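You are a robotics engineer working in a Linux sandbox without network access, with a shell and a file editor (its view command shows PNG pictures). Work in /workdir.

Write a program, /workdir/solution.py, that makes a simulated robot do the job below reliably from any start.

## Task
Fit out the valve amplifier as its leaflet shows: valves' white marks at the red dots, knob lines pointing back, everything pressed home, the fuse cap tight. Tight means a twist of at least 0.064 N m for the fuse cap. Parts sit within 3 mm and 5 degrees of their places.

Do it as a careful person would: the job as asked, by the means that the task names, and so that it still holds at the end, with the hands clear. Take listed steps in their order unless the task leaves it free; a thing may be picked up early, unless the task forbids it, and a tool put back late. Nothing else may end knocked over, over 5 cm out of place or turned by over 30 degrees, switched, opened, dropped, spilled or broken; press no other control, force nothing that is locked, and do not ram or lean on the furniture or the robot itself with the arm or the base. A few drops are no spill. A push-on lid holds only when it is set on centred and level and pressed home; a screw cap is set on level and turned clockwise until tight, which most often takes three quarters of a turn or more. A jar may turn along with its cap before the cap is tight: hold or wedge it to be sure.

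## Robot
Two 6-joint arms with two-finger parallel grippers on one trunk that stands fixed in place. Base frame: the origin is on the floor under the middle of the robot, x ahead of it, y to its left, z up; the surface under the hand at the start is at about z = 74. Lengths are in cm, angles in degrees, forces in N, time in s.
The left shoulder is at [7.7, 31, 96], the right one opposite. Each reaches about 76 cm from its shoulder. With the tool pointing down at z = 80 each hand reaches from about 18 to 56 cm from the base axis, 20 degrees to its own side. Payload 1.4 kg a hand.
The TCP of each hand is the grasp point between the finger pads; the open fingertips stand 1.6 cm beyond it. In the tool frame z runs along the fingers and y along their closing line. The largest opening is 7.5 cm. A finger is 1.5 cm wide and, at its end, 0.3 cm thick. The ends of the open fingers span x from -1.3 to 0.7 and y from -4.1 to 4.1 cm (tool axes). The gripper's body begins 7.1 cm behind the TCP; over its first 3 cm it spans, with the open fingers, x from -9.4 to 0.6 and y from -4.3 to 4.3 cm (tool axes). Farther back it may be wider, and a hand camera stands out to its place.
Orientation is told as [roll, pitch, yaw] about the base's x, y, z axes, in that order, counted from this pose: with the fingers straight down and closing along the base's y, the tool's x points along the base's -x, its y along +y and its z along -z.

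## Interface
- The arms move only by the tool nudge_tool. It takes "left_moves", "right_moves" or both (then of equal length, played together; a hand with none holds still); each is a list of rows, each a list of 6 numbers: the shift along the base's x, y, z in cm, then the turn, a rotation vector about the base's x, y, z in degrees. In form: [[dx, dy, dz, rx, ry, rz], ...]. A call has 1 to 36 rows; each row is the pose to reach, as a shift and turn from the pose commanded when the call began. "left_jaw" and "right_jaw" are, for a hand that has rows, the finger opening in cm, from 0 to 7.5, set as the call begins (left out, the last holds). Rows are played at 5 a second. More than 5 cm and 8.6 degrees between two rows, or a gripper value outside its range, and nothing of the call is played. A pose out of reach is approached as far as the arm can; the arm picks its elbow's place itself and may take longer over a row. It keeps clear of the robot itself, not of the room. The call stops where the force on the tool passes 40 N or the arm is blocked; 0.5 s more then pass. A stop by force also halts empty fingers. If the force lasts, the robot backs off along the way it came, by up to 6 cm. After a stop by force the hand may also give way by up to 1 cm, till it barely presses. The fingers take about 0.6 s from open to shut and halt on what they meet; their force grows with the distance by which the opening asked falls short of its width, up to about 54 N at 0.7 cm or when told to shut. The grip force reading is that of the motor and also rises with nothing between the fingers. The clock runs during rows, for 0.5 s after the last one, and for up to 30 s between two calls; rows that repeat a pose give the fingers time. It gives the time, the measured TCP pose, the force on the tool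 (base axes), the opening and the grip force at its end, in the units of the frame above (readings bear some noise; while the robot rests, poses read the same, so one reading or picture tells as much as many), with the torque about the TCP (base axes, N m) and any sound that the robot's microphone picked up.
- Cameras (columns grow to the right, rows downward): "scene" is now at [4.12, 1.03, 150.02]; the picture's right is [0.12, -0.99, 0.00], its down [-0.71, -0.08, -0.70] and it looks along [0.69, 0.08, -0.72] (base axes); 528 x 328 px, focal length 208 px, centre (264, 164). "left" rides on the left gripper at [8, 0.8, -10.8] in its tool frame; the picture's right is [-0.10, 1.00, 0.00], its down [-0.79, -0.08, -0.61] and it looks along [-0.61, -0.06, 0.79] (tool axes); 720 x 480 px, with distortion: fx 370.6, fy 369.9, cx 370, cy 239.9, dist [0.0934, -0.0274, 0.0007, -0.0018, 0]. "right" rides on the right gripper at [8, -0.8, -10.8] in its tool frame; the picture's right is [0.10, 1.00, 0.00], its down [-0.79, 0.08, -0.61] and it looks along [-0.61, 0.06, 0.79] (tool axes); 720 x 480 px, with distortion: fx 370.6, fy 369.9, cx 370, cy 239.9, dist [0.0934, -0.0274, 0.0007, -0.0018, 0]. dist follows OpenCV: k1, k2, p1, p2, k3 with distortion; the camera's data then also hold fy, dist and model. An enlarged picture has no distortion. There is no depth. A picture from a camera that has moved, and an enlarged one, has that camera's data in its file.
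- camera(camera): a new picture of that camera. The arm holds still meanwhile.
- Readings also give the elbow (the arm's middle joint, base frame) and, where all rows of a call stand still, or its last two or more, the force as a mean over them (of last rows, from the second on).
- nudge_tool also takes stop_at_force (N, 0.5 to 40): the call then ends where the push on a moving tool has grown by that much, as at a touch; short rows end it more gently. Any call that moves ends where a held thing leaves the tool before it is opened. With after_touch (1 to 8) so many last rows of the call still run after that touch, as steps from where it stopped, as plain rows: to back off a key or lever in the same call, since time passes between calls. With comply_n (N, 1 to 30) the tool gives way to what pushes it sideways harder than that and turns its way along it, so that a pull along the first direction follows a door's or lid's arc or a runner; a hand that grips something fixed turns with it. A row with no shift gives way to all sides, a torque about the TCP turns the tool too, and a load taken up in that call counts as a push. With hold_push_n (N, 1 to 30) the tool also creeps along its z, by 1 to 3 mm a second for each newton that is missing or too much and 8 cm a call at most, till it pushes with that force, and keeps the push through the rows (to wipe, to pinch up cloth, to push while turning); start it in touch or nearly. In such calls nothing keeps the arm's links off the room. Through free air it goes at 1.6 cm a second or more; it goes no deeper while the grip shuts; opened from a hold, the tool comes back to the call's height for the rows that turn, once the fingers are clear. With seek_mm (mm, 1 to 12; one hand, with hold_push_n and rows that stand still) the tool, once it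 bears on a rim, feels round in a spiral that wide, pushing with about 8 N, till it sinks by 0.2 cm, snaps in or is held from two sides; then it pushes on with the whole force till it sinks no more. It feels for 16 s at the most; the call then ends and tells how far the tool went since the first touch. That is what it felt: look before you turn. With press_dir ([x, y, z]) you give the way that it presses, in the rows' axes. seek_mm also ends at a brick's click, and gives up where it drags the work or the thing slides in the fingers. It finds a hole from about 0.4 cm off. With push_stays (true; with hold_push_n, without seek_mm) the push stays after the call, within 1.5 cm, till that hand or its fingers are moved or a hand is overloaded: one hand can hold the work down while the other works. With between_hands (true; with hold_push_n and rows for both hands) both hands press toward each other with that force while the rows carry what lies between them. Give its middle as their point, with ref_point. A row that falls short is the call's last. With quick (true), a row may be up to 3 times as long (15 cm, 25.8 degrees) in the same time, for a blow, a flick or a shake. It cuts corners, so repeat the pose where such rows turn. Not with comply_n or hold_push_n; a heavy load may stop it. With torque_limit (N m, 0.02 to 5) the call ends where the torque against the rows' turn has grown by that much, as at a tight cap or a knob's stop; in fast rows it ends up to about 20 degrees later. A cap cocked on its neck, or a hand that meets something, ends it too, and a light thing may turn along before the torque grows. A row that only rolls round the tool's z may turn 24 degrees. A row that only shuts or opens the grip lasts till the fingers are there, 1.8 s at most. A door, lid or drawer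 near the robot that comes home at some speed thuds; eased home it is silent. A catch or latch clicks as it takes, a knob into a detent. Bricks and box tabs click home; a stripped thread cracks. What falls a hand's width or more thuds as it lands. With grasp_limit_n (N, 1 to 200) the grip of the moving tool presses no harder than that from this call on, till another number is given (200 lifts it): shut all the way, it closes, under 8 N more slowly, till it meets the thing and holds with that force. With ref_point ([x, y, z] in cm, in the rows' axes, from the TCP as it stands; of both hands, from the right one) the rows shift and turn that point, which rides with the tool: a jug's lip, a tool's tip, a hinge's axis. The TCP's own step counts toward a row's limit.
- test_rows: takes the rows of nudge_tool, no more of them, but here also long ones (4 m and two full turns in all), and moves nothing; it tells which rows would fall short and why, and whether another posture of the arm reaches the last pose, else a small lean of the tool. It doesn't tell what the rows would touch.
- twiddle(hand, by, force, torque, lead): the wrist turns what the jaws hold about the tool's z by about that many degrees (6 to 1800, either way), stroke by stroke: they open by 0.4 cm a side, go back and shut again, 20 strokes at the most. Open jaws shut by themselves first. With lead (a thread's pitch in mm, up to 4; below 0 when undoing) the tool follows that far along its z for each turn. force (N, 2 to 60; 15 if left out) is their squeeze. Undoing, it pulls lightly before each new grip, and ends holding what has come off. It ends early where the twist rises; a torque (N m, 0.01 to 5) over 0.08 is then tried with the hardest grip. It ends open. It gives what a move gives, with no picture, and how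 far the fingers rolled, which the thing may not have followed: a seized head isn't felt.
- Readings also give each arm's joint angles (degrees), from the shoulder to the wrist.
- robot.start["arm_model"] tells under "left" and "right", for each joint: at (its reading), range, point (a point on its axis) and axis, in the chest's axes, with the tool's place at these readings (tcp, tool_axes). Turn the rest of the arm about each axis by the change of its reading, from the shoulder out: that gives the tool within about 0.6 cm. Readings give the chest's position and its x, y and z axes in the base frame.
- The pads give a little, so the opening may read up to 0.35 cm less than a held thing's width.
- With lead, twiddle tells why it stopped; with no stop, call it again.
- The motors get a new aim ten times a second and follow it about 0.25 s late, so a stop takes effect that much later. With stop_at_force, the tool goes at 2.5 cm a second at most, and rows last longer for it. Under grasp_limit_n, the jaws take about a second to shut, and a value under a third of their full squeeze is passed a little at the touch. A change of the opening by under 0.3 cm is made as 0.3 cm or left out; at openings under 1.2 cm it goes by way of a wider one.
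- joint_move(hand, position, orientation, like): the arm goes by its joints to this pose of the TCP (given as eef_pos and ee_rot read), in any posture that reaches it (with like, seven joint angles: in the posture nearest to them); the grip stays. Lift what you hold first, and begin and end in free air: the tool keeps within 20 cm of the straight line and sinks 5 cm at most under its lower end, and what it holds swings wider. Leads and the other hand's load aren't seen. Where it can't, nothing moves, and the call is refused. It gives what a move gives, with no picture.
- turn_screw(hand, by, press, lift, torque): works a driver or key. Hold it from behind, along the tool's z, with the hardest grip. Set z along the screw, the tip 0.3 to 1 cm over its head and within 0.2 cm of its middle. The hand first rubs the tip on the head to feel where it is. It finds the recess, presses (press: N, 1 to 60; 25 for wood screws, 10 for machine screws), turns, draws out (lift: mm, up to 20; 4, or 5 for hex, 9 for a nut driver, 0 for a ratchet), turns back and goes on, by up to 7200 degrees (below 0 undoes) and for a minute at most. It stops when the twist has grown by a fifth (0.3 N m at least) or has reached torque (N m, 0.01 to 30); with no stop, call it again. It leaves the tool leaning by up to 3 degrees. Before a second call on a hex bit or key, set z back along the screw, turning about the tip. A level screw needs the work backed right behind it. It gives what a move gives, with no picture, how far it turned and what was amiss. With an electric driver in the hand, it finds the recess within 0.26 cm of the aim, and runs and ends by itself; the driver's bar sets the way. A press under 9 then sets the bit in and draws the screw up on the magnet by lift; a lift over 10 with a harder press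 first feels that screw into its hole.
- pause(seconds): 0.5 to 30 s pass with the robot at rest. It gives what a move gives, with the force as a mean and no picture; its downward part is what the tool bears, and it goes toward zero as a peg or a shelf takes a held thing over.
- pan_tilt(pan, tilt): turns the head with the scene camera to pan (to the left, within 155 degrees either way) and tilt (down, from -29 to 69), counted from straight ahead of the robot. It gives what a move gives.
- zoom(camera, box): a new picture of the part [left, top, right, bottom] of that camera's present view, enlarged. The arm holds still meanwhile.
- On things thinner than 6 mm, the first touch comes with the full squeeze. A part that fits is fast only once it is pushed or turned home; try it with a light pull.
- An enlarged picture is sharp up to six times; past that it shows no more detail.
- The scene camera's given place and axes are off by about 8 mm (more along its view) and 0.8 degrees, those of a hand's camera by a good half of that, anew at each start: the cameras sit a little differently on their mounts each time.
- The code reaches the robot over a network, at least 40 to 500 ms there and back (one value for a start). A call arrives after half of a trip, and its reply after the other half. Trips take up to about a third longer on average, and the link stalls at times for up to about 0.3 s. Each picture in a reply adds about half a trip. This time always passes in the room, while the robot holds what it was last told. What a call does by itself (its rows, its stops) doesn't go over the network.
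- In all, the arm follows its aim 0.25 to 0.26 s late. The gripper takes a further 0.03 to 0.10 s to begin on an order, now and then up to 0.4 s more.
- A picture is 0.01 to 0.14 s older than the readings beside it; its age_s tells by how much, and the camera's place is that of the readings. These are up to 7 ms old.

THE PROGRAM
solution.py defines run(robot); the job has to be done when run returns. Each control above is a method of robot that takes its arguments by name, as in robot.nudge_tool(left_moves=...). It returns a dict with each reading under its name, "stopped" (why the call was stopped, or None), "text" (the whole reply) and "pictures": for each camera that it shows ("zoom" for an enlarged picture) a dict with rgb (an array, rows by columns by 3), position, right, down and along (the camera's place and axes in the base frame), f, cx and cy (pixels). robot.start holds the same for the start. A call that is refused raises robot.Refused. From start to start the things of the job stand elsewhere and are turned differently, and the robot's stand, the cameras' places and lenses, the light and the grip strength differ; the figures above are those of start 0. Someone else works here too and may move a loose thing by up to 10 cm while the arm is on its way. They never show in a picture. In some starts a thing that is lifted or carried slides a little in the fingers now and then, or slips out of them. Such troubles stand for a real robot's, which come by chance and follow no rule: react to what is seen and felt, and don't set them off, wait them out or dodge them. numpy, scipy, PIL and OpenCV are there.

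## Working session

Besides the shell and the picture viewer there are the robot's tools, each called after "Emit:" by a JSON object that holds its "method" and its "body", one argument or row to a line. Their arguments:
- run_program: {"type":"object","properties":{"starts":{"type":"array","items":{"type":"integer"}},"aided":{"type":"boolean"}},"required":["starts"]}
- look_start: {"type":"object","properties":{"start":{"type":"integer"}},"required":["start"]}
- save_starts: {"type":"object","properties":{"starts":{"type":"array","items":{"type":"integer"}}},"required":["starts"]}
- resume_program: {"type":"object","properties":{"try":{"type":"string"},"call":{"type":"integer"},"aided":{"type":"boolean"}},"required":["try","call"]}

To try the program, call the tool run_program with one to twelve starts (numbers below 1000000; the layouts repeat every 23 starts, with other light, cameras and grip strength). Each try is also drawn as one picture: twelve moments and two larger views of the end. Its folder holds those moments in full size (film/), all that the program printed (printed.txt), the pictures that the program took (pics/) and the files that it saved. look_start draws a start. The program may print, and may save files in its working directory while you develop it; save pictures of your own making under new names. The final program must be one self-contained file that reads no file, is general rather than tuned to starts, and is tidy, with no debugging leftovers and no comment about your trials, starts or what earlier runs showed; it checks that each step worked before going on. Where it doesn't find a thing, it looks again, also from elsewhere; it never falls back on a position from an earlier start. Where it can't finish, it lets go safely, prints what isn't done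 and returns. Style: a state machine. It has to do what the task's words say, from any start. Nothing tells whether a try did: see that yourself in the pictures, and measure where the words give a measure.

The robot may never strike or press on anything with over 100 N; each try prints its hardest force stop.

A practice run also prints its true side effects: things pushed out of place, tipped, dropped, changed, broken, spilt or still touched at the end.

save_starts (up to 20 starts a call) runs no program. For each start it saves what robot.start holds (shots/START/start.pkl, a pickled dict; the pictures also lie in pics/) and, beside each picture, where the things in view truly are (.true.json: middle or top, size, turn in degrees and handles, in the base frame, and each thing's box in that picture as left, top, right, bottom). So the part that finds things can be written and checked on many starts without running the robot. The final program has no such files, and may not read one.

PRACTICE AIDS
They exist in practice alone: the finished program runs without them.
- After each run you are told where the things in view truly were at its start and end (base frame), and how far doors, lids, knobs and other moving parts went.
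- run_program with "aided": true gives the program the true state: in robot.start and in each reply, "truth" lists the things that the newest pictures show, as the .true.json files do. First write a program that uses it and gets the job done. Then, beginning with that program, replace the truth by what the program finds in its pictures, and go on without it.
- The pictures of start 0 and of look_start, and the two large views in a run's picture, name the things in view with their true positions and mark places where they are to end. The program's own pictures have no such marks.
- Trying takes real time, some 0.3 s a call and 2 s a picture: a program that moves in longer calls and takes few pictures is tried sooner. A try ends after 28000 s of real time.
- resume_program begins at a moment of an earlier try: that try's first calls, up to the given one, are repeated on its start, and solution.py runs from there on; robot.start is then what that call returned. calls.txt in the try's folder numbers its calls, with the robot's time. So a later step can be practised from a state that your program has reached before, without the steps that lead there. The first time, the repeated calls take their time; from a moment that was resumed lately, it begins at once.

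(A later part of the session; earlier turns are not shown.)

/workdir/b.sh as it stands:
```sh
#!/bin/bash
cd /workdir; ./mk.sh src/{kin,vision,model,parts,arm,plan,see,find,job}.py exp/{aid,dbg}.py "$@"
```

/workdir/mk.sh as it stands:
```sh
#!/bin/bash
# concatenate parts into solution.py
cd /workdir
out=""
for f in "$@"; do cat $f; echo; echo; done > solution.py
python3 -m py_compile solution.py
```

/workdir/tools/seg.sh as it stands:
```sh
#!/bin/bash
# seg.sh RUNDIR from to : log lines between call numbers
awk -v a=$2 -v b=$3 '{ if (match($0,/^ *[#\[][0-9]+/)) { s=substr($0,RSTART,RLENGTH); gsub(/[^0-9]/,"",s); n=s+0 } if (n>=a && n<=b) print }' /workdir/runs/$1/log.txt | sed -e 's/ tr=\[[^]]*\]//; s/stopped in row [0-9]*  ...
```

```bash
cd /workdir && ./b.sh exp/f1.py && cat exp/f1.py exp/dbg.py | head -120; cat tools/sum.py
```

```text
def run(robot):
    j=Job(robot); JOB[0]=j; drive(j)
import pickle, time, traceback, copy, base64
np.set_printoptions(precision=2,suppress=True,linewidth=220)
LOGF=open('log.txt','w'); KEEPF=open('keep.pkl','wb'); JOB=[None]; LAST={}
def log(*a): print(*a,file=LOGF,flush=True)
def keep(**k): pickle.dump(k,KEEPF); KEEPF.flush()
def ncall(): return JOB[0].link.robot._n-1+globals().get('OFFSET',0)
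def truth_of(part):
    j=JOB[0]; c=[t for t in j.link.reading.get('truth') or [] if part is not None and t['name']==TRUE_NAME.get(part.name,part.name)]
    at=(j.arm.tool@j.arm.held)[:3,3] if j.arm is not None and j.arm.held is not None and part is j.part else part.place[:3,3] if part is not None and part.place is not None else 0
    return min(c,key=lambda t:np.linalg.norm(vec(*t['centre'])-at)) if c else None
def tstr(t): return '' if t is None else 'T%s/%g/%g'%(tuple(t['centre']),t['yaw']+90,t['tilt'])
def snapshot(j):
    robot=j.link.robot; reading=j.link.reading; j.link.robot=j.link.reading=None; rgb=[a.lens.rgb for a in j.arms+[j.head]]
    for a in j.arms+[j.head]: a.lens.rgb=None
    first=j.__dict__.pop('prepare',None); b=freeze(j)
    j.link.robot,j.link.reading=robot,reading
    for a,r in zip(j.arms+[j.head],rgb): a.lens.rgb=r
    return b
class _P(pickle.Pickler):
    def persistent_id(s,o): return o.__name__ if isinstance(o,type) and globals().get(o.__name__) is o and (o.__name__=='Plan' or o.__module__ not in ('builtins','collections')) and not o.__module__.startswith(('numpy','scipy')) else None
class _U(pickle.Unpickler):
    def persistent_load(s,n): return globals()[n]
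def freeze(o):
    import io; f=io.BytesIO(); _P(f,4).dump(o); return f.getvalue()
def thaw(b):
    import io; return _U(io.BytesIO(b)).load()
Arm.force=property(lambda s:vec(*(s.link.reading.get(s.side+'_mean force') or s.link.reading[s.side+'_wrist_force'])))
_call=Link.call
def call(s,name,**k):
    r=_call(s,name,**k); j=JOB[0]; a=j.arm if j else None
    extra=[l for l in r['text'].split('\n') if l.startswith('heard') or 'short' in l or 'seek_mm' in k and not l.startswith(('left','right','chest','head','time'))]
    if a is not None and (j.verbose or extra or r['stopped']):
        rows=k.get(a.side+'_moves'); cmd=stepped(a.command,np.array(rows[-1])) if rows else a.command; qc=a.kinematics.solve(cmd)
        where='off=%s'%j.offset()[[0,1,2,3,4,5]] if a.held is not None else 'p=%s'%a.tool[:3,3]
        log(f"   #{ncall()} {name[:5]}{len(rows or [])} t={r['time']:.0f} {where} tr={None if qc is None else qc-a.joints} Fz={a.force[2]:.0f} Mz={r[a.side+'_torque'][2]} o={a.opening}/{r[a.side+'_finger_force']}",tstr(truth_of(j.part)),r['stopped'] or '',*extra)
    return r
Link.call=call
_vinit=View.__init__
def vinit(s,p): _vinit(s,p); s.n=ncall() if JOB[0] else -1
View.__init__=vinit
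def _wrap(f,kind):
    def g(arm,view,thing,room,*a,**k):
        views=[view]
        j=JOB[0]; before=arm.tool; held=arm.held; place=thing.place; t=time.process_time(); snap=snapshot(j)
        fit=f(arm,view,thing,room,*a,**k)
        keep(kind=kind,name=thing.name,ns=[v.n for v in views],side=arm.side,job=snap,reading={k:v for k,v in j.link.reading.items() if k not in('pictures',)},T=fit.T,support=fit.support,count=fit.count)
        more=''
        if kind in('held','slid'): more='dheld=%s'%own_step(arm.held,held)
        elif thing is not room.amplifier: more='at=%s %.0f d=%s %s'%(thing.place[:3,3],rotvec(thing.place[:3,:3])[2],difference(thing.place,place)[[0,1,2,5]],tstr(truth_of(thing)))
        if fit.count>8 or thing is not room.amplifier: log(f'  #{views[-1].n} {kind} {thing.name} {fit.support:.2f}/{fit.count} dtool={difference(arm.tool,before)}',more,'off=%s'%j.offset() if arm.held is not None else '','%.1fs'%(time.process_time()-t))
        return fit
    return g
sight=_wrap(sight,'sight'); sight_held=_wrap(sight_held,'held'); sight_slid=_wrap(sight_slid,'slid')
_hul=Job.height_under_load
def hul(j,f):
    snap=snapshot(j); h=_hul(j,f); keep(kind='load',name='amplifier',n=ncall(),job=snap,h=h); log(f'  #{ncall()} height {h:.2f} read {j.offset()[2]:.2f} at {f} N',tstr(truth_of(j.part))); return h
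Job.height_under_load=hul
class Halt(BaseException): pass
STATES='prepare find_amplifier survey search choose inspect approach reach grasp lift set_aside carry align insert back_off slide press lower set_on screw regrip release check retake recover finish'.split()+globals().get('MORE_STATES',[])
def _state(name):
    f=getattr(Job,name)
    def g(j):
        p=j.plan
        log(f"[{ncall()}] {name} {j.part and j.part.name} t={j.link.reading['time']:.0f} cpu={time.process_time():.0f}",(p.arm.side,p.lean,p.pick_heading,p.seat_heading,round(float(p.cost),1),None if p.spot is None else p.spot[:2,3]) if name=='approach' else '')
        keep(kind='state',name=name,part=j.part and j.part.name,n=ncall(),job=snapshot(j))
        if globals().get('UNTIL') and UNTIL(j,name): raise Halt()
        try: return f(j)
        except (Trouble,j.link.robot.Refused) as e: log('TROUBLE',name,j.part and j.part.name,repr(e)); raise
    g.__name__=name; setattr(Job,name,g)
for _n in STATES: _state(_n)
def drive(j,first=None):
    JOB[0]=j
    if first: j.prepare=getattr(j,first)
    try: j.run()
    except Halt: pass
    except Exception: log(traceback.format_exc()); print(traceback.format_exc()[-600:])
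_seated=sight_seated
def sight_seated(arm,view,part,room):
    snap=snapshot(JOB[0]); fit,off=_seated(arm,view,part,room)
    keep(kind='seated',name=part.name,ns=[view.n],side=arm.side,job=snap,reading={k:v for k,v in JOB[0].link.reading.items() if k!='pictures'},T=fit.T,support=fit.support,count=fit.count)
    log(f'  #{view.n} seated {part.name} {fit.support:.2f}/{fit.count} off={off}',tstr(truth_of(part))); return fit,off
def resumed(robot,blob):
    j=thaw(base64.b64decode(blob)); j.link.robot,j.link.reading,j.link.sounds=robot,robot.start,[]; JOB[0]=j; return j
Job.verbose=True

SEEN={}
def note_truth(r):
    for t in r.get('truth') or []:
        if JOB[0] and JOB[0].part is None: SEEN[(t['name'],tuple(t['centre']))]=t
_pic=Viewer.picture
def pic(s):
    r=s.link.robot.camera(camera=s.name); note_truth(r); return View(r['pictures'][s.name])
Viewer.picture=pic
_oinit=Outlook.__init__
def oinit(s,viewer,view,room):
    _oinit(s,viewer,view,room); keep(kind='outlook',name=viewer.name,n=view.n,job=snapshot(JOB[0]),reading={k:v for k,v in JOB[0].link.reading.items() if k!='pictures'}); log(f'  #{view.n} outlook {viewer.name} eye={s.eye}')
Outlook.__init__=oinit
_meas=Outlook.measure
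def meas(s,thing,guess,view,doubt):
    t=time.process_time(); f=_meas(s,thing,guess,view,doubt)
    keep(kind='measure',name=thing.name,n=view.n,o=s.view.n,viewer=s.viewer.name,guess=guess,doubt=doubt,T=f.fit.T,support=f.fit.support,count=f.fit.count,place=f.place,likeness=f.likeness,job=snapshot(JOB[0]))
    log(f'  #{view.n} measure {thing.name} guess={guess[:2,3]} -> {f.place[:2,3]} {bearing(f.place[:3,0]):.0f}{"*" if f.turn_seen else ""} s={f.fit.support:.2f}/{f.fit.count} like={f.likeness:.2f} m={f.match} {time.process_time()-t:.1f}s')
    return f
Outlook.measure=meas
def compare(j):
    room=j.room; T=list(SEEN.values()); keep(kind='truth',truth=T)
    a=[t for t in T if t['name']=='valve amplifier']
    if not a or room.amplifier.place is None: return
    A=pose((*a[0]['centre'][:2],74),rot_z(a[0]['yaw']+90))@pose((-.2,.1,0)); W=A@inverse(room.amplifier.place)
    log('CMP amp',own_step(room.amplifier.place,A)[[0,1,5]])
    for th in room.blocks+room.parts:
        c=[t for t in T if t['name']==TRUE_NAME.get(th.name,th.name)]
        if th.place is None: log('CMP',th.name,'MISSING',[t['centre'] for t in c]); continue
        P=W@th.place
        if not c: log('CMP',th.name,'no truth',P[:2,3]); continue
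        t=min(c,key=lambda t:np.linalg.norm(P[:2,3]-t['centre'][:2]))
        log('CMP',th.name,P[:2,3]-t['centre'][:2],('%.0f%s'%(wrap(bearing(P[:3,0])-t['yaw']-90),'' if th.turn_seen or th.angular else '?')) if th.badge or th.angular else '')
import sys,re,glob,collections
for r in sys.argv[1:]:
  for d in sorted(glob.glob('/workdir/runs/%s*'%r)):
    L=open(d+'/log.txt').read().split('\n'); st=None; C=collections.defaultdict(collections.Counter); ev=[]; tw=[]; order=[]
    for l in L:
        m=re.match(r'\[(\d+)\] (\w+) (.*?) t=',l)
        if m:
            st,part,n=m[2],m[3],m[1]; C[part][st]+=1
            if part not in order: order.append(part)
            continue
        if 'TROUBLE' in l or 'Traceback' in l: ev.append('#%s %s'%(n,l[:110]))
        if st=='press' and ' sight amplifier' in l: C[part]['repress']+=1
        if st=='search' and 'outlook' in l: C[part]['looks']+=1
        if st=='inspect' and 'outlook' in l: C[part]['insp']+=1
        if st=='screw' and 'Mz=' in l and int(re.search(r'nudge(\d+)',l)[1] if 'nudge' in l else 0)>7 and float(re.search(r'Fz=(-?\d+)',l)[1])>-50: tw.append(re.search(r'Mz=(\S+)',l)[1])
        m=re.search(r'(slid|held) (.*?) (\d\.\d+)/(\d+).*dheld=\[([^]]*)\]',l)
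        if m:
            v=[float(x) for x in m[5].split()]
            if max(map(abs,v[:3]))>0.45 or max(map(abs,v[3:5]))>4.5 or m[1]=='held' and float(m[3])<.62: ev.append('#%s %s %s %s %s'%(l.split()[0][1:],m[1],m[2],m[3],v))
        if 'stopped' in l and st not in('press','insert'): ev.append('%s %s %s'%(l.split()[0],st,l[l.index('stopped'):][:90]))
    s=''
    for p in order[1:]:
        c=C[p]; x=''.join(' %s%d'%(k,v) for k,v in (('ins',c['insert']-(2 if p=='shield' else 1)),('pr',c['repress']),('insp',c['insp']),('looks',c['looks']),('aside',c['set_aside'])) if v>0)
        if x: s+=' | '+p+x
    print(d[14:],'looks',C['None']['looks'],s,'| cap',C['fuse cap']['screw'],' '.join(tw[-4:]))
    for e in ev[:12]: print('    ',e)
```

Emit:
{"method": "run_program", "body": {
  "starts": [117,125,128,129,136,133],
  "aided": true
}}

```text
start 117: the program ran to its end; ended at 670 s after 490 calls; force stops 0; side effects: none; picture: runs/051_start117/film.png
truly, at the start (base frame, cm): small driver valve middle [46.5, -26.2, 79.0], turned -31.0 degrees; black output valve middle [44.8, -19.2, 79.9], turned -46.0 degrees; black output valve middle [53.5, -24.4, 79.9], turned -116.0 degrees; red rectifier valve middle [51.8, -17.4, 79.6], turned -96.0 degrees; valve shield middle [63.8, 21.8, 78.8], turned -102.0 degrees; fuse cap middle [37.4, 20.3, 75.1], turned -62.0 degrees; large knob middle [49.3, 20.7, 74.9], turned -29.0 degrees; small knob middle [56.8, -34.0, 74.9], turned -163.0 degrees; black key middle [48.2, 34.0, 75.3], turned -89.0 degrees; white high c key middle [50.7, 44.4, 74.8], turned -91.0 degrees; white f key middle [50.7, 39.0, 74.8], turned -91.0 degrees; white d key middle [50.7, 49.8, 74.8], turned -92.0 degrees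; white a key middle [50.7, 55.2, 74.8], turned -92.0 degrees; black key middle [60.0, 34.0, 75.3], turned -88.0 degrees; valve block middle [49.1, -21.8, 75.0], turned -76.0 degrees; fuse block middle [56.9, 21.5, 74.8], turned -117.0 degrees
truly, at the end (base frame, cm): black output valve middle [53.8, -1.1, 84.9], turned -90.0 degrees; black output valve middle [53.8, 4.7, 84.9], turned -90.0 degrees; red rectifier valve middle [53.8, -6.9, 84.6], turned -90.0 degrees; valve shield middle [53.8, 10.8, 84.0], turned -111.0 degrees; fuse cap middle [48.0, -6.5, 81.6], turned -112.0 degrees; large knob middle [48.0, 2.0, 80.4], turned -92.0 degrees; small knob middle [48.0, 8.2, 80.4], turned -90.0 degrees; black key middle [48.2, 34.0, 75.3], turned -89.0 degrees; white f key middle [50.7, 39.0, 74.8], turned -91.0 degrees; white high c key middle [50.7, 44.4, 74.8], turned -91.0 degrees; white d key middle [50.7, 49.8, 74.8], turned -92.0 degrees; white a key middle [50.7, 55.2, 74.8], turned -92.0 degrees; valve block middle [49.0, -21.9, 75.0], turned -76.0 degrees; black key middle [60.0, 34.0, 75.3], turned -88.0 degrees; fuse block middle [56.9, 21.5, 74.8], turned -117.0 degrees
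All parts are fitted.

start 125: the program ran to its end; ended at 862 s after 601 calls; force stops 0; side effects: none; picture: runs/051_start125/film.png
truly, at the start (base frame, cm): glass fuse middle [28.0, 55.9, 76.0], turned -26.0 degrees; small driver valve middle [61.1, 22.0, 79.0], turned -11.0 degrees; black output valve middle [57.0, 28.0, 79.9], turned -26.0 degrees; black output valve middle [67.0, 26.1, 79.9], turned -96.0 degrees; red rectifier valve middle [63.0, 32.0, 79.6], turned -76.0 degrees; valve shield middle [33.9, 60.6, 78.8], turned -31.0 degrees; small knob middle [46.2, 9.8, 74.9], turned -61.0 degrees; valve amplifier middle [36.8, 39.6, 79.7], turned -45.0 degrees; fuse block middle [28.0, 55.9, 74.8], turned -26.0 degrees; valve block middle [62.0, 27.0, 75.0], turned -56.0 degrees; amplifier leaflet middle [62.6, 54.4, 87.3], turned -44.0 degrees; white f key middle [8.3, 63.4, 74.8], turned -46.0 degrees
truly, at the end (base frame, cm): black output valve middle [38.8, 37.3, 84.9], turned -45.0 degrees; black output valve middle [34.7, 41.4, 84.9], turned -45.0 degrees; red rectifier valve middle [42.9, 33.1, 84.6], turned -45.0 degrees; valve shield middle [30.4, 45.7, 84.0], turned -44.0 degrees; fuse cap middle [38.5, 29.3, 81.6], turned -37.0 degrees; large knob middle [32.5, 35.4, 80.4], turned -44.0 degrees; small knob middle [28.1, 39.7, 80.4], turned -45.0 degrees; black key middle [10.0, 58.1, 75.3], turned -44.0 degrees; white f key middle [8.3, 63.4, 74.8], turned -46.0 degrees; white high c key middle [4.5, 67.2, 74.8], turned -46.0 degrees; black key middle [18.4, 66.5, 75.3], turned -43.0 degrees; white d key middle [0.6, 71.1, 74.8], turned -47.0 degrees; fuse block middle [27.9, 55.8, 74.8], turned -26.0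 degrees; white a key middle [-3.2, 74.9, 74.8], turned -47.0 degrees; valve amplifier middle [36.8, 39.6, 79.7], turned -45.0 degrees
shield: its seat is not where it was
large knob: it is not where it was
All parts are fitted.

start 128: the program ran to its end; ended at 931 s after 574 calls; force stops 0; side effects: none; picture: runs/051_start128/film.png
truly, at the start (base frame, cm): glass fuse middle [26.5, 54.3, 76.0], turned -33.0 degrees; small driver valve middle [57.8, 21.6, 79.0], turned 0.0 degrees; black output valve middle [52.7, 26.7, 79.9], turned -15.0 degrees; black output valve middle [62.9, 26.6, 79.9], turned -85.0 degrees; red rectifier valve middle [57.8, 31.8, 79.6], turned -65.0 degrees; valve shield middle [23.5, 62.3, 78.8], turned -52.0 degrees; fuse cap middle [18.9, 53.4, 75.1], turned -76.0 degrees; large knob middle [19.5, 47.1, 74.9], turned -26.0 degrees; small knob middle [44.8, 13.2, 74.9], turned -79.0 degrees; valve amplifier middle [36.8, 39.6, 79.7], turned -45.0 degrees; fuse block middle [26.5, 54.3, 74.8], turned -33.0 degrees; amplifier leaflet middle [53.5, 58.9, 87.3], turned -46.0 degrees; valve block middle [57.8, 26.7, 75.0], turned -45.0 degrees
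truly, at the end (base frame, cm): black output valve middle [38.8, 37.2, 84.9], turned -45.0 degrees; black output valve middle [34.7, 41.3, 84.9], turned -45.0 degrees; red rectifier valve middle [42.9, 33.1, 84.6], turned -45.0 degrees; valve shield middle [30.4, 45.7, 84.0], turned -78.0 degrees; fuse cap middle [38.5, 29.3, 81.6], turned -52.0 degrees; large knob middle [32.5, 35.3, 80.4], turned -42.0 degrees; small knob middle [28.1, 39.7, 80.4], turned -45.0 degrees; black key middle [10.1, 58.1, 75.3], turned -44.0 degrees; white f key middle [8.3, 63.4, 74.8], turned -46.0 degrees; white high c key middle [4.5, 67.2, 74.8], turned -46.0 degrees; black key middle [18.4, 66.5, 75.3], turned -43.0 degrees; fuse block middle [26.5, 54.2, 74.8], turned -34.0 degrees; white d key middle [0.7, 71.1, 74.8], turned -47.0 degrees; white a key middle [-3.2, 74.9, 74.8], turned -47.0 degrees; valve amplifier middle [36.8, 39.6, 79.7], turned -45.0 degrees
large knob: the left arm stopped in row 27 (left hand): the held thing left the tool; the commanded pose is now the measured one
All parts are fitted.

start 129: the program ran to its end; ended at 839 s after 624 calls; force stops 0; side effects: none; picture: runs/051_start129/film.png
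truly, at the start (base frame, cm): glass fuse middle [52.8, -25.0, 76.0], turned -126.0 degrees; black output valve middle [21.5, -46.0, 79.9], turned -108.0 degrees; black output valve middle [20.9, -56.2, 79.9], turned -178.0 degrees; red rectifier valve middle [26.3, -51.4, 79.6], turned -158.0 degrees; valve shield middle [58.1, -28.9, 78.8], turned -156.0 degrees; fuse cap middle [44.8, -11.0, 75.1], turned -166.0 degrees; large knob middle [35.3, -19.0, 74.9], turned -67.0 degrees; valve amplifier middle [39.6, -36.8, 79.7], turned -135.0 degrees; valve block middle [21.2, -51.1, 75.0], turned -138.0 degrees; fuse block middle [52.8, -25.0, 74.8], turned -126.0 degrees; amplifier leaflet middle [59.9, -52.6, 87.3], turned -124.0 degrees
truly, at the end (base frame, cm): black output valve middle [37.4, -38.8, 84.9], turned -135.0 degrees; black output valve middle [41.4, -34.7, 84.9], turned -135.0 degrees; red rectifier valve middle [33.2, -42.9, 84.6], turned -135.0 degrees; valve shield middle [45.7, -30.4, 84.0], turned 167.0 degrees; fuse cap middle [29.3, -38.5, 81.6], turned 108.0 degrees; large knob middle [35.4, -32.5, 80.4], turned -135.0 degrees; small knob middle [39.7, -28.1, 80.4], turned -136.0 degrees; valve block middle [21.2, -51.1, 75.0], turned -138.0 degrees; valve amplifier middle [39.6, -36.7, 79.7], turned -135.0 degrees
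All parts are fitted.

start 136: the program ran to its end; ended at 894 s after 593 calls; force stops 0; side effects: none; picture: runs/051_start136/film.png
truly, at the start (base frame, cm): small driver valve middle [27.2, -62.9, 79.0], turned -74.0 degrees; black output valve middle [30.7, -56.6, 79.9], turned -89.0 degrees; black output valve middle [33.5, -66.4, 79.9], turned -159.0 degrees; red rectifier valve middle [37.0, -60.1, 79.6], turned -139.0 degrees; valve shield middle [61.2, -37.2, 78.8], turned -132.0 degrees; fuse cap middle [37.2, -15.3, 75.1], turned -165.0 degrees; large knob middle [43.6, -14.6, 74.9], turned -117.0 degrees; small knob middle [12.1, -47.3, 74.9], turned -131.0 degrees; valve block middle [32.1, -61.5, 75.0], turned -119.0 degrees; valve amplifier middle [39.6, -36.8, 79.7], turned -135.0 degrees; black key middle [58.1, -10.0, 75.3], turned -134.0 degrees; white f key middle [63.4, -8.3, 74.8], turned -136.0 degrees
truly, at the end (base frame, cm): black output valve middle [37.3, -38.8, 84.9], turned -135.0 degrees; black output valve middle [41.4, -34.7, 84.9], turned -135.0 degrees; red rectifier valve middle [33.2, -42.9, 84.6], turned -135.0 degrees; valve shield middle [45.7, -30.4, 84.0], turned 166.0 degrees; fuse cap middle [29.3, -38.5, 81.6], turned 110.0 degrees; large knob middle [35.4, -32.5, 80.4], turned -136.0 degrees; small knob middle [39.7, -28.1, 80.4], turned -135.0 degrees; valve block middle [32.0, -61.5, 75.0], turned -119.0 degrees; valve amplifier middle [39.6, -36.8, 79.7], turned -135.0 degrees
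All parts are fitted.

start 133: the program ran to its end; ended at 1137 s after 876 calls; force stops 0; side effects: none; picture: runs/051_start133/film.png
truly, at the start (base frame, cm): small driver valve middle [57.6, 20.0, 79.0], turned -29.0 degrees; black output valve middle [55.7, 26.9, 79.9], turned -44.0 degrees; black output valve middle [64.5, 22.0, 79.9], turned -114.0 degrees; red rectifier valve middle [62.6, 28.9, 79.6], turned -94.0 degrees; valve shield middle [38.0, 63.4, 78.8], turned -20.0 degrees; fuse cap middle [27.3, 52.6, 75.1], turned -44.0 degrees; large knob middle [19.8, 38.2, 74.9], turned 6.0 degrees; small knob middle [46.0, 13.2, 74.9], turned -64.0 degrees; valve amplifier middle [36.8, 39.6, 79.7], turned -45.0 degrees; fuse block middle [19.3, 57.1, 74.8], turned -77.0 degrees; valve block middle [60.1, 24.5, 75.0], turned -74.0 degrees; white f key middle [8.3, 63.4, 74.8], turned -46.0 degrees; amplifier leaflet middle [64.9, 51.8, 87.3], turned -53.0 degrees
truly, at the end (base frame, cm): small driver valve middle [30.4, 45.7, 83.9], turned -45.0 degrees; black output valve middle [38.8, 37.3, 84.9], turned -45.0 degrees; black output valve middle [34.7, 41.3, 84.9], turned -45.0 degrees; red rectifier valve middle [42.9, 33.1, 84.6], turned -45.0 degrees; valve shield middle [30.4, 45.7, 84.0], turned -19.0 degrees; fuse cap middle [38.5, 29.3, 81.6], turned 12.0 degrees; small knob middle [28.1, 39.7, 80.4], turned -44.0 degrees; black key middle [10.1, 58.1, 75.3], turned -44.0 degrees; white f key middle [8.3, 63.4, 74.8], turned -46.0 degrees; fuse block middle [19.3, 57.1, 74.8], turned -76.0 degrees; white high c key middle [4.5, 67.2, 74.8], turned -46.0 degrees; black key middle [18.4, 66.5, 75.3], turned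 -43.0 degrees; white d key middle [0.7, 71.1, 74.8], turned -47.0 degrees; white a key middle [-3.2, 74.9, 74.8], turned -47.0 degrees; valve amplifier middle [36.8, 39.6, 79.7], turned -45.0 degrees
large knob: it is not where it was
large knob: it is not to be found
large knob: it is not to be found
large knob: it is not to be found
large knob: it is not to be found
large knob: it is not to be found
large knob: it is not to be found
Not fitted: large knob
```

```bash
cd /workdir && python3 tools/sum.py 051; grep -n "large knob" runs/051_start133/log.txt | head -50 | cut -c1-190
```

```text
051_start117 looks 0  | driver insp1 | cap 9 0.02 0.02 0.29 0.31
051_start125 looks 5  | rectifier insp1 | output L pr1 | driver pr1 | shield pr1 | large knob aside1 | cap 10 0.04 0.08 0.51 0.47
     #259 TROUBLE carry shield Trouble('its seat is not where it was')
     #290 slid shield 0.86 [0.55, -0.12, 0.03, -0.95, -4.3, 0.0]
     #548 TROUBLE reach large knob Trouble('it is not where it was')
051_start128 looks 2  | rectifier pr1 | output R pr1 | output L pr1 | small knob pr1 | large knob pr1 aside1 | cap 10 0.01 0.06 0.35 0.31
     #527 set_aside stopped in row 27 (left hand): the held thing left the tool; the commanded pose is now the
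     #526 TROUBLE set_aside large knob Stopped('the left arm stopped in row 27 (left hand): the held thing left the tool
     TROUBLE set_aside stopped in row 27 (left hand): the held thing left the tool; the commanded pose is now the
051_start129 looks 1  | rectifier insp2 | output R pr1 | output L pr1 | driver insp1 | large knob pr1 | cap 18 0.06 0.1 0.26 0.26
     #204 slid driver 0.71 [-0.05, -0.01, -0.5, -0.05, -0.06, -0.66]
     #557 slid small knob 0.87 [0.57, -0.03, 0.32, -0.86, -1.67, 0.37]
051_start133 looks 4  | rectifier insp1 | output L pr1 insp1 | shield ins2 | fuse ins1 | small knob pr1 | large knob looks66 | cap 8 0.02 0.03 0.4 0.36
     #285 slid shield 0.93 [-0.58, 0.07, 0.06, 0.52, 4.17, -0.0]
     #295 slid shield 0.90 [-0.72, -0.01, 0.05, -0.03, 5.63, -0.02]
     #336 slid fuse 0.81 [1.2, -0.16, 1.13, -4.29, -24.21, -0.06]
     #362 slid fuse 0.81 [-1.45, 0.15, -0.67, 2.42, 25.0, -0.35]
     #536 TROUBLE reach large knob Trouble('it is not where it was')
     #595 TROUBLE choose large knob Trouble('it is not to be found')
     #650 TROUBLE choose large knob Trouble('it is not to be found')
     #705 TROUBLE choose large knob Trouble('it is not to be found')
     #761 TROUBLE choose large knob Trouble('it is not to be found')
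     #817 TROUBLE choose large knob Trouble('it is not to be found')
     #873 TROUBLE choose large knob Trouble('it is not to be found')
051_start136 looks 2  | driver insp1 | small knob pr1 aside1 | cap 16 0.02 0.03 0.27 0.35
42:  #28 measure large knob guess=[21.75 37.1 ] -> [21.44 37.3 ] 45 s=0.48/285 like=0.80 m=0 0.2s
57:  #42 measure large knob guess=[67.78 37.58] -> [66.79 37.54] 44 s=0.26/274 like=0.23 m=0 0.2s
72:  #53 measure large knob guess=[67.14 38.21] -> [66.27 37.39] 51 s=0.33/274 like=0.25 m=0 0.2s
79:  #58 measure large knob guess=[21.75 37.1 ] -> [21.45 37.33] 96* s=0.96/298 like=0.99 m=1 0.3s
725:[534] approach large knob t=720 cpu=96 ('left', -25, -150, -150, 6.3, array([42.67, 14.74]))
728:  #536 sight large knob 0.82/302 dtool=[-0.01 -0.01 -0.03  0.   -0.06  0.  ] at=[21.5  37.28 74.02] 96 d=[ 0.05 -0.05  0.02 -0.01] T(19.8, 38.2, 74.9)/96/0  0.0s
729:[536] reach large knob t=726 cpu=96 
731:  #538 sight large knob 0.15/252 dtool=[-0.   -0.   -0.   -0.01  0.01 -0.  ] at=[21.5  37.28 74.02] 96 d=[0. 0. 0. 0.] T(10.2, 40.6, 74.9)/100/0  0.2s
732:TROUBLE reach large knob Trouble('it is not where it was')
733:[538] recover large knob t=728 cpu=96 
738:[542] survey large knob t=733 cpu=96 
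743:[547] search large knob t=740 cpu=97 
749:[551] search large knob t=744 cpu=98 
754:  #556 measure large knob guess=[67.78 37.15] -> [66.64 37.25] 40 s=0.24/273 like=0.20 m=0 0.2s
755:[556] search large knob t=750 cpu=99 
760:[560] search large knob t=755 cpu=99 
766:  #565 measure large knob guess=[66.93 38.42] -> [66.48 37.94] 50 s=0.32/273 like=0.23 m=0 0.2s
767:[565] search large knob t=761 cpu=100 
773:[569] search large knob t=768 cpu=102 
778:[573] search large knob t=774 cpu=102 
783:  #578 measure large knob guess=[67.14 38.21] -> [66.48 37.42] 51 s=0.31/274 like=0.19 m=0 0.2s
784:[578] search large knob t=778 cpu=102 
790:[582] search large knob t=785 cpu=103 
795:  #587 measure large knob guess=[67.36 37.15] -> [66.59 37.16] 44 s=0.24/273 like=0.17 m=0 0.2s
796:[587] search large knob t=789 cpu=104 
802:[591] search large knob t=795 cpu=105 
808:[595] search large knob t=802 cpu=106 
809:[595] choose large knob t=802 cpu=106 
810:TROUBLE choose large knob Trouble('it is not to be found')
811:[595] recover large knob t=802 cpu=106 
814:[597] survey large knob t=804 cpu=106 
819:[602] search large knob t=807 cpu=106 
825:[606] search large knob t=812 cpu=107 
830:  #611 measure large knob guess=[67.57 37.37] -> [66.54 37.27] 41 s=0.26/273 like=0.19 m=0 0.2s
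831:[611] search large knob t=816 cpu=108 
836:[615] search large knob t=822 cpu=108 
842:[619] search large knob t=828 cpu=109 
848:[623] search large knob t=834 cpu=110 
853:  #628 measure large knob guess=[67.14 37.79] -> [68.75 38.17] 45 s=0.28/180 like=0.12 m=0 0.2s
854:[628] search large knob t=840 cpu=111 
859:  #633 measure large knob guess=[66.5  38.84] -> [66.54 37.45] 53 s=0.26/273 like=0.21 m=0 0.2s
860:[633] search large knob t=844 cpu=111 
866:[637] search large knob t=851 cpu=112 
871:  #642 measure large knob guess=[67.57 36.94] -> [66.72 37.05] 45 s=0.24/273 like=0.18 m=0 0.2s
872:[642] search large knob t=856 cpu=113 
878:[646] search large knob t=862 cpu=114 
884:[650] search large knob t=868 cpu=115 
885:[650] choose large knob t=868 cpu=115 
886:TROUBLE choose large knob Trouble('it is not to be found')
887:[650] recover large knob t=868 cpu=115 
```

View /workdir/runs/051_start133/film.png

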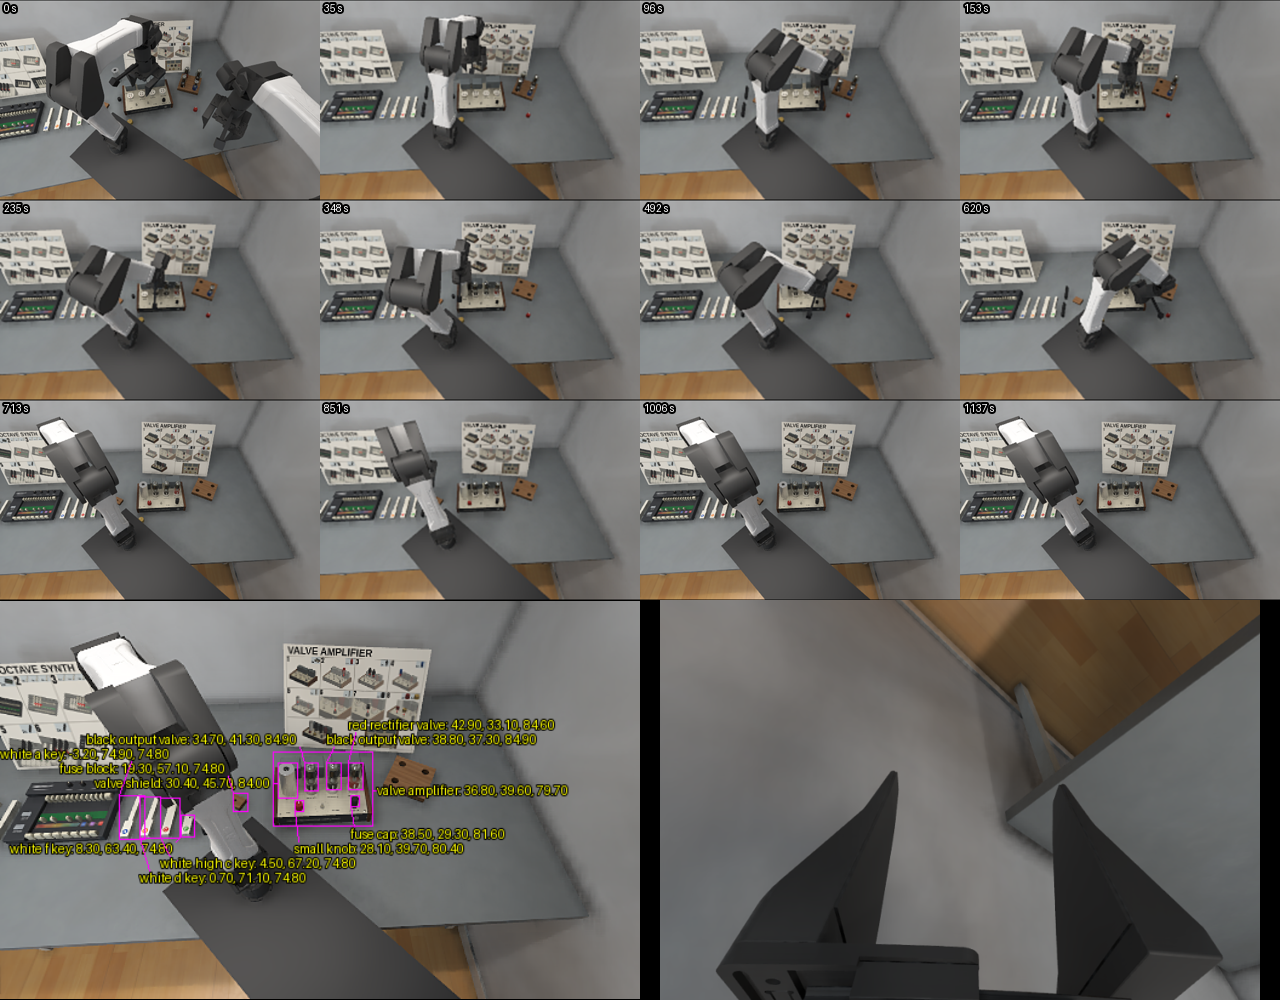

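```bash
cd /workdir && W=200 tools/seg.sh runs/051_start125 540 562 | head -60; W=200 tools/seg.sh runs/051_start133 530 542
```

```text
awk: fatal: cannot open file `/workdir/runs/runs/051_start125/log.txt' for reading: No such file or directory
awk: fatal: cannot open file `/workdir/runs/runs/051_start133/log.txt' for reading: No such file or directory
```

```bash
cd /workdir && W=220 tools/seg.sh runs/051_start128 510 535; W=220 tools/seg.sh runs/051_start125 254 266
```

```text
awk: fatal: cannot open file `/workdir/runs/runs/051_start128/log.txt' for reading: No such file or directory
awk: fatal: cannot open file `/workdir/runs/runs/051_start125/log.txt' for reading: No such file or directory
```

```bash
cd /workdir && W=200 tools/seg.sh 051_start125 540 562 | head -60; W=200 tools/seg.sh 051_start133 530 542
```

```text
 #540 nudge3 p=[ 9.28 53.37 99.03] Fz=1 Mz=-0.02 o=3.68/0.1 T(41.3, 15.9, 74.9)/0/0 
 #541 pan_t0 p=[ 9.28 53.37 99.03] Fz=1 Mz=-0.02 o=3.68/0.0 T(41.3, 15.9, 74.9)/0/0 
 #543 outlook scene eye=[ 1.15 5.51 148.47]
 #544 measure amplifier guess=[37.26 39.4 ] -> [37.17 39.34] 45 s=0.91/596 like=0.75 m=1 0.1s
[544] search large knob 
[544] choose large knob 
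 #545 joint0 p=[ 9.27 53.38 99.02] Fz=0 Mz=0.01 o=3.68/0.1 T(41.3, 15.9, 74.9)/0/0 
 #546 joint0 p=[ 9.27 53.38 99.02] Fz=0 Mz=-0.01 o=3.68/0.1 T(41.3, 15.9, 74.9)/0/0 
[546] approach large knob ('left', 40, 20, 20, 2.5, None)
 #547 nudge24 p=[36.82 13.47 81.58] Fz=1 Mz=-0.05 o=4.29/0.1 T(41.3, 15.9, 74.9)/0/0 
 #548 sight amplifier 0.77/140 dtool=[ 0.07 0.14 0.07 0.29 -0.16 0.09] 0.4s
 #548 sight large knob 0.81/271 dtool=[-0.01 -0. -0.02 0.02 0.03 -0.01] at=[41.75 15.77 74.01] -1 d=[ 0.2 0.27 0.01 -0.55] T(41.3, 15.9, 74.9)/0/0 0.2s
[548] reach large knob 
 #549 nudge7 p=[39.5 15.16 77.44] Fz=0 Mz=0.04 o=4.29/0.0 T(37.3, 22.4, 74.9)/-16/0 
 #550 sight amplifier 0.92/129 dtool=[ 0.15 0.08 0.04 0.04 -0.17 0.13] 0.1s
 #550 sight large knob 0.17/270 dtool=[-0.01 -0. -0. -0.01 0.01 -0.01] at=[41.78 15.79 74.01] -1 d=[0. 0. 0. 0.] T(37.3, 22.4, 74.9)/-16/0 0.2s
TROUBLE reach large knob Trouble('it is not where it was')
[550] recover large knob 
 #551 joint0 p=[39.62 15.2 77.48] Fz=-0 Mz=-0.02 o=4.29/0.0 T(37.3, 22.4, 74.9)/-16/0 
 #552 joint0 p=[39.62 15.2 77.48] Fz=0 Mz=0.02 o=4.29/0.2 T(37.3, 22.4, 74.9)/-16/0 
 #553 nudge4 p=[39.62 15.2 77.48] Fz=0 Mz=-0.02 o=4.29/0.1 T(37.3, 22.4, 74.9)/-16/0 
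 #554 nudge6 p=[37.28 14.26 80.65] Fz=-2 Mz=-0.03 o=4.29/0.0 T(37.3, 22.4, 74.9)/-16/0 
[554] survey large knob 
 #555 nudge24 p=[ 9.37 53.05 99.12] Fz=1 Mz=0.04 o=4.29/0.0 T(37.3, 22.4, 74.9)/-16/0 
 #556 pan_t0 p=[ 9.36 53.05 99.12] Fz=-0 Mz=0.03 o=4.29/0.1 T(37.3, 22.4, 74.9)/-16/0 
 #558 outlook scene eye=[ 1.15 5.51 148.47]
 #559 measure amplifier guess=[37.26 39.4 ] -> [37.17 39.34] 45 s=0.92/596 like=0.75 m=1 0.1s
 #560 measure large knob guess=[37.16 22.15] -> [37.76 22.31] -15* s=0.92/285 like=0.98 m=1 0.2s
[560] search large knob 
[560] choose large knob 
 #561 joint0 p=[ 9.35 53.06 99.13] Fz=0 Mz=0.0 o=4.29/0.0 T(37.3, 22.4, 74.9)/-16/0 
 #562 joint0 p=[ 9.36 53.06 99.13] Fz=0 Mz=-0.01 o=4.29/0.1 T(37.3, 22.4, 74.9)/-16/0 
[562] approach large knob ('left', 35, 50, 50, 3.9, None)
 #531 outlook scene eye=[ 1.72 5.16 147.96]
 #532 measure amplifier guess=[38.29 38.75] -> [38.18 38.67] 45 s=0.89/596 like=0.76 m=1 0.1s
[532] search small knob 
[532] choose small knob 
 #533 joint0 p=[10.8 51.94 98.83] Fz=1 Mz=0.0 o=2.94/0.1 T(19.8, 38.2, 74.9)/96/0 
 #534 joint0 p=[10.8 51.93 98.83] Fz=1 Mz=-0.03 o=2.94/0.0 T(19.8, 38.2, 74.9)/96/0 
[534] approach large knob ('left', -25, -150, -150, 6.3, array([42.67, 14.74]))
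 #535 nudge25 p=[23.43 34.65 83.35] Fz=1 Mz=0.03 o=4.34/0.0 T(19.8, 38.2, 74.9)/96/0 
 #536 sight amplifier 0.81/172 dtool=[ 0.17 0.17 0.11 0.59 -0.69 0.02] 0.4s
 #536 sight large knob 0.82/302 dtool=[-0.01 -0.01 -0.03 0. -0.06 0. ] at=[21.5 37.28 74.02] 96 d=[ 0.05 -0.05 0.02 -0.01] T(19.8, 38.2, 74.9)/96/0 0.0s
[536] reach large knob 
 #537 nudge7 p=[22.1 36.18 78.89] Fz=1 Mz=0.04 o=4.34/0.0 T(10.2, 40.6, 74.9)/100/0 
 #538 sight large knob 0.15/252 dtool=[-0. -0. -0. -0.01 0.01 -0. ] at=[21.5 37.28 74.02] 96 d=[0. 0. 0. 0.] T(10.2, 40.6, 74.9)/100/0 0.2s
TROUBLE reach large knob Trouble('it is not where it was')
[538] recover large knob 
 #539 joint0 p=[22.07 36.18 78.87] Fz=0 Mz=0.02 o=4.34/0.0 T(10.2, 40.6, 74.9)/100/0 
 #540 joint0 p=[22.07 36.19 78.87] Fz=-0 Mz=0.03 o=4.34/0.0 T(10.2, 40.6, 74.9)/100/0 
 #541 nudge4 p=[22.07 36.19 78.87] Fz=0 Mz=-0.05 o=4.34/0.0 T(10.2, 40.6, 74.9)/100/0 
 #542 nudge6 p=[23.15 34.79 82.49] Fz=-2 Mz=-0.02 o=4.34/0.1 T(10.2, 40.6, 74.9)/100/0 
[542] survey large knob 
```

```bash
cd /workdir && W=220 tools/seg.sh 051_start128 510 535; W=220 tools/seg.sh 051_start125 254 266
```

```text
 #510 sight amplifier 0.76/394 dtool=[ 0.02 0. -0. -0.07 -0.03 -0. ] 0.1s
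 #510 seated small knob 0.82/202 off=[ 0.03 -0. -0.07 -0.39 -0.17 -1.36] T(28.1, 39.7, 80.4)/45/0
[510] survey small knob 
 #511 nudge12 p=[ 8.59 52.05 99.1 ] Fz=-2 Mz=0.03 o=2.94/0.1 T(28.1, 39.7, 80.4)/45/0 
 #512 pan_t0 p=[ 8.6 52.05 99.1 ] Fz=-2 Mz=0.01 o=2.94/0.1 T(28.1, 39.7, 80.4)/45/0 
 #514 outlook scene eye=[ 0.57 5.18 148.72]
 #515 measure amplifier guess=[36.16 39.01] -> [36.07 38.95] 45 s=0.90/595 like=0.77 m=1 0.1s
[515] search small knob 
[515] choose small knob 
 #516 joint0 p=[ 8.61 52.09 99.12] Fz=-1 Mz=-0.02 o=2.94/0.0 T(19.5, 47.1, 74.9)/64/0 
 #517 joint0 p=[ 8.61 52.09 99.12] Fz=-1 Mz=-0.01 o=2.94/0.0 T(19.5, 47.1, 74.9)/64/0 
[517] approach large knob ('left', -5, 24, 24, 3.1, array([40.25, 14.94]))
 #518 nudge8 p=[18.97 47.43 84.03] Fz=1 Mz=-0.04 o=4.25/0.0 T(19.5, 47.1, 74.9)/64/0 
 #519 sight large knob 0.85/278 dtool=[-0.03 -0.13 -0.09 -0.3 0.04 0.01] at=[18.82 46.87 74.01] 64 d=[-0.24 0.17 0.01 -0.42] T(19.5, 47.1, 74.9)/64/0 0.3s
[519] reach large knob 
 #520 nudge6 p=[18.74 46.89 79.14] Fz=2 Mz=0.04 o=4.25/0.0 T(19.5, 47.1, 74.9)/64/0 
 #521 sight large knob 0.81/278 dtool=[ 0. -0.06 -0.06 -0.13 -0.05 -0.01] at=[18.78 46.87 74.02] 64 d=[-0.04 -0. 0.01 0.08] T(19.5, 47.1, 74.9)/64/0 0.0s
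 #522 nudge8 p=[18.67 46.67 76.8 ] Fz=2 Mz=-0.02 o=4.25/0.1 T(19.5, 47.1, 74.9)/64/0 
 #523 nudge1 p=[18.77 46.65 76.69] Fz=2 Mz=-0.01 o=4.25/0.0 T(19.5, 47.1, 74.9)/64/0 
 #524 sight large knob 0.84/277 dtool=[ 0. -0.03 -0.02 -0.08 -0.03 0.01] at=[18.78 46.84 74.03] 64 d=[-0.01 -0.03 0. -0.04] T(19.5, 47.1, 74.9)/64/0 0.1s
[524] grasp large knob 
 #525 nudge8 p=[18.82 46.57 76.64] Fz=1 Mz=0.0 o=2.85/54.1 T(19.5, 47.0, 75.0)/64/0 
[525] lift large knob 
 #526 nudge14 off=[-0.61 18.18 1.5 0. -0.29 19.14] Fz=-0 Mz=-0.02 o=2.85/54.5 T(19.5, 47.5, 81.8)/64/0 
[526] set_aside large knob 
 #527 nudge27 off=[ -8.07 -20.37 -1.96 -0.75 -0.69 -84.24] Fz=1 Mz=0.02 o=0.0/33.2 T(41.5, 15.6, 74.9)/-51/0 the held thing left the tool
 #528 joint0 off=[ -8.04 -20.36 -1.93 -0.89 -0.76 -84.13] Fz=-1 Mz=0.03 o=0.0/33.2 T(41.5, 15.6, 74.9)/-51/0 
TROUBLE set_aside large knob Stopped('the left arm the held thing left the tool')
[528] recover large knob 
 #529 joint0 off=[ -8.02 -20.35 -1.92 -0.86 -0.66 -84.13] Fz=-0 Mz=0.02 o=0.0/32.7 T(41.5, 15.6, 74.9)/-51/0 
 #530 joint0 off=[ -8.02 -20.36 -1.92 -0.89 -0.76 -84.13] Fz=0 Mz=-0.01 o=0.0/32.7 T(41.5, 15.6, 74.9)/-51/0 
[530] survey large knob 
 #531 nudge24 p=[ 8.49 51.87 99.16] Fz=-1 Mz=0.0 o=0.0/32.7 T(41.5, 15.6, 74.9)/-51/0 
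 #532 pan_t0 p=[ 8.49 51.87 99.17] Fz=0 Mz=-0.01 o=0.0/33.0 T(41.5, 15.6, 74.9)/-51/0 
 #534 outlook scene eye=[ 0.57 5.18 148.72]
 #535 measure amplifier guess=[36.16 39.01] -> [36.07 38.95] 45 s=0.90/595 like=0.78 m=1 0.1s
 #254 nudge1 p=[34.66 60.79 81.41] Fz=-1 Mz=-0.02 o=5.45/0.0 T(33.9, 60.6, 78.8)/59/0 
 #255 nudge1 p=[34.56 60.76 81.41] Fz=0 Mz=-0.03 o=5.45/0.0 T(33.9, 60.6, 78.8)/59/0 
 #256 sight shield 0.79/210 dtool=[ 0.01 -0.07 -0.04 -0.16 -0. -0.02] at=[34.55 60.73 74. ] 45 d=[-0.02 0.03 0. -0.11] T(33.9, 60.6, 78.8)/59/0 0.0s
[256] grasp shield 
 #257 nudge8 p=[34.58 60.67 81.37] Fz=0 Mz=-0.02 o=4.0/37.9 T(33.9, 60.6, 78.8)/59/0 
[257] lift shield 
 #258 nudge4 off=[12.81 8.23 -4.4 0.04 0.67 10.04] Fz=-2 Mz=-0.02 o=4.0/37.7 T(33.8, 60.5, 79.5)/59/1 
 #259 nudge5 off=[12.81 8.08 -0.43 0.08 0.58 9.95] Fz=-2 Mz=-0.05 o=4.0/38.9 T(33.8, 60.4, 83.5)/59/1 
[259] carry shield 
 #260 nudge12 off=[-0.11 0.1 11.96 0.25 0.82 -0.28] Fz=1 Mz=-0.04 o=4.0/38.4 T(30.3, 45.8, 96.0)/49/1 
 #261 sight amplifier 0.32/192 dtool=[ 0. 0. 0. 0. -0. 0.] off=[-0.11 0.1 11.96 0.25 0.81 -0.28] 0.4s
 #261 slid shield 0.89/177 dheld=[0. 0. 0. 0. 0. 0.] off=[-0.11 0.1 11.96 0.25 0.81 -0.28] 0.0s
 #262 held shield 0.94/70 dheld=[-0.02 0.05 0.02 0.4 -0.01 -0. ] off=[-0.12 0.14 11.97 0.65 0.8 -0.28] 0.0s
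TROUBLE carry shield Trouble('its seat is not where it was')
[262] recover shield 
 #263 joint0 off=[-0.17 0.16 11.93 0.66 0.9 -0.18] Fz=-0 Mz=-0.01 o=4.0/38.3 T(30.3, 45.8, 96.0)/49/1 
 #264 joint0 off=[-0.16 0.17 11.93 0.66 0.9 -0.18] Fz=-0 Mz=-0.01 o=4.0/38.0 T(30.3, 45.8, 96.0)/49/1 
[264] survey shield 
 #265 nudge10 off=[-13.25 18.48 13.29 -6.38 28.25 43.23] Fz=-2 Mz=0.04 o=4.0/38.5 T(8.4, 51.6, 96.4)/91/29 
 #266 pan_t0 off=[-13.25 18.48 13.3 -6.38 28.25 43.23] Fz=-1 Mz=-0.01 o=4.0/38.4 T(8.4, 51.6, 96.4)/91/29 
```

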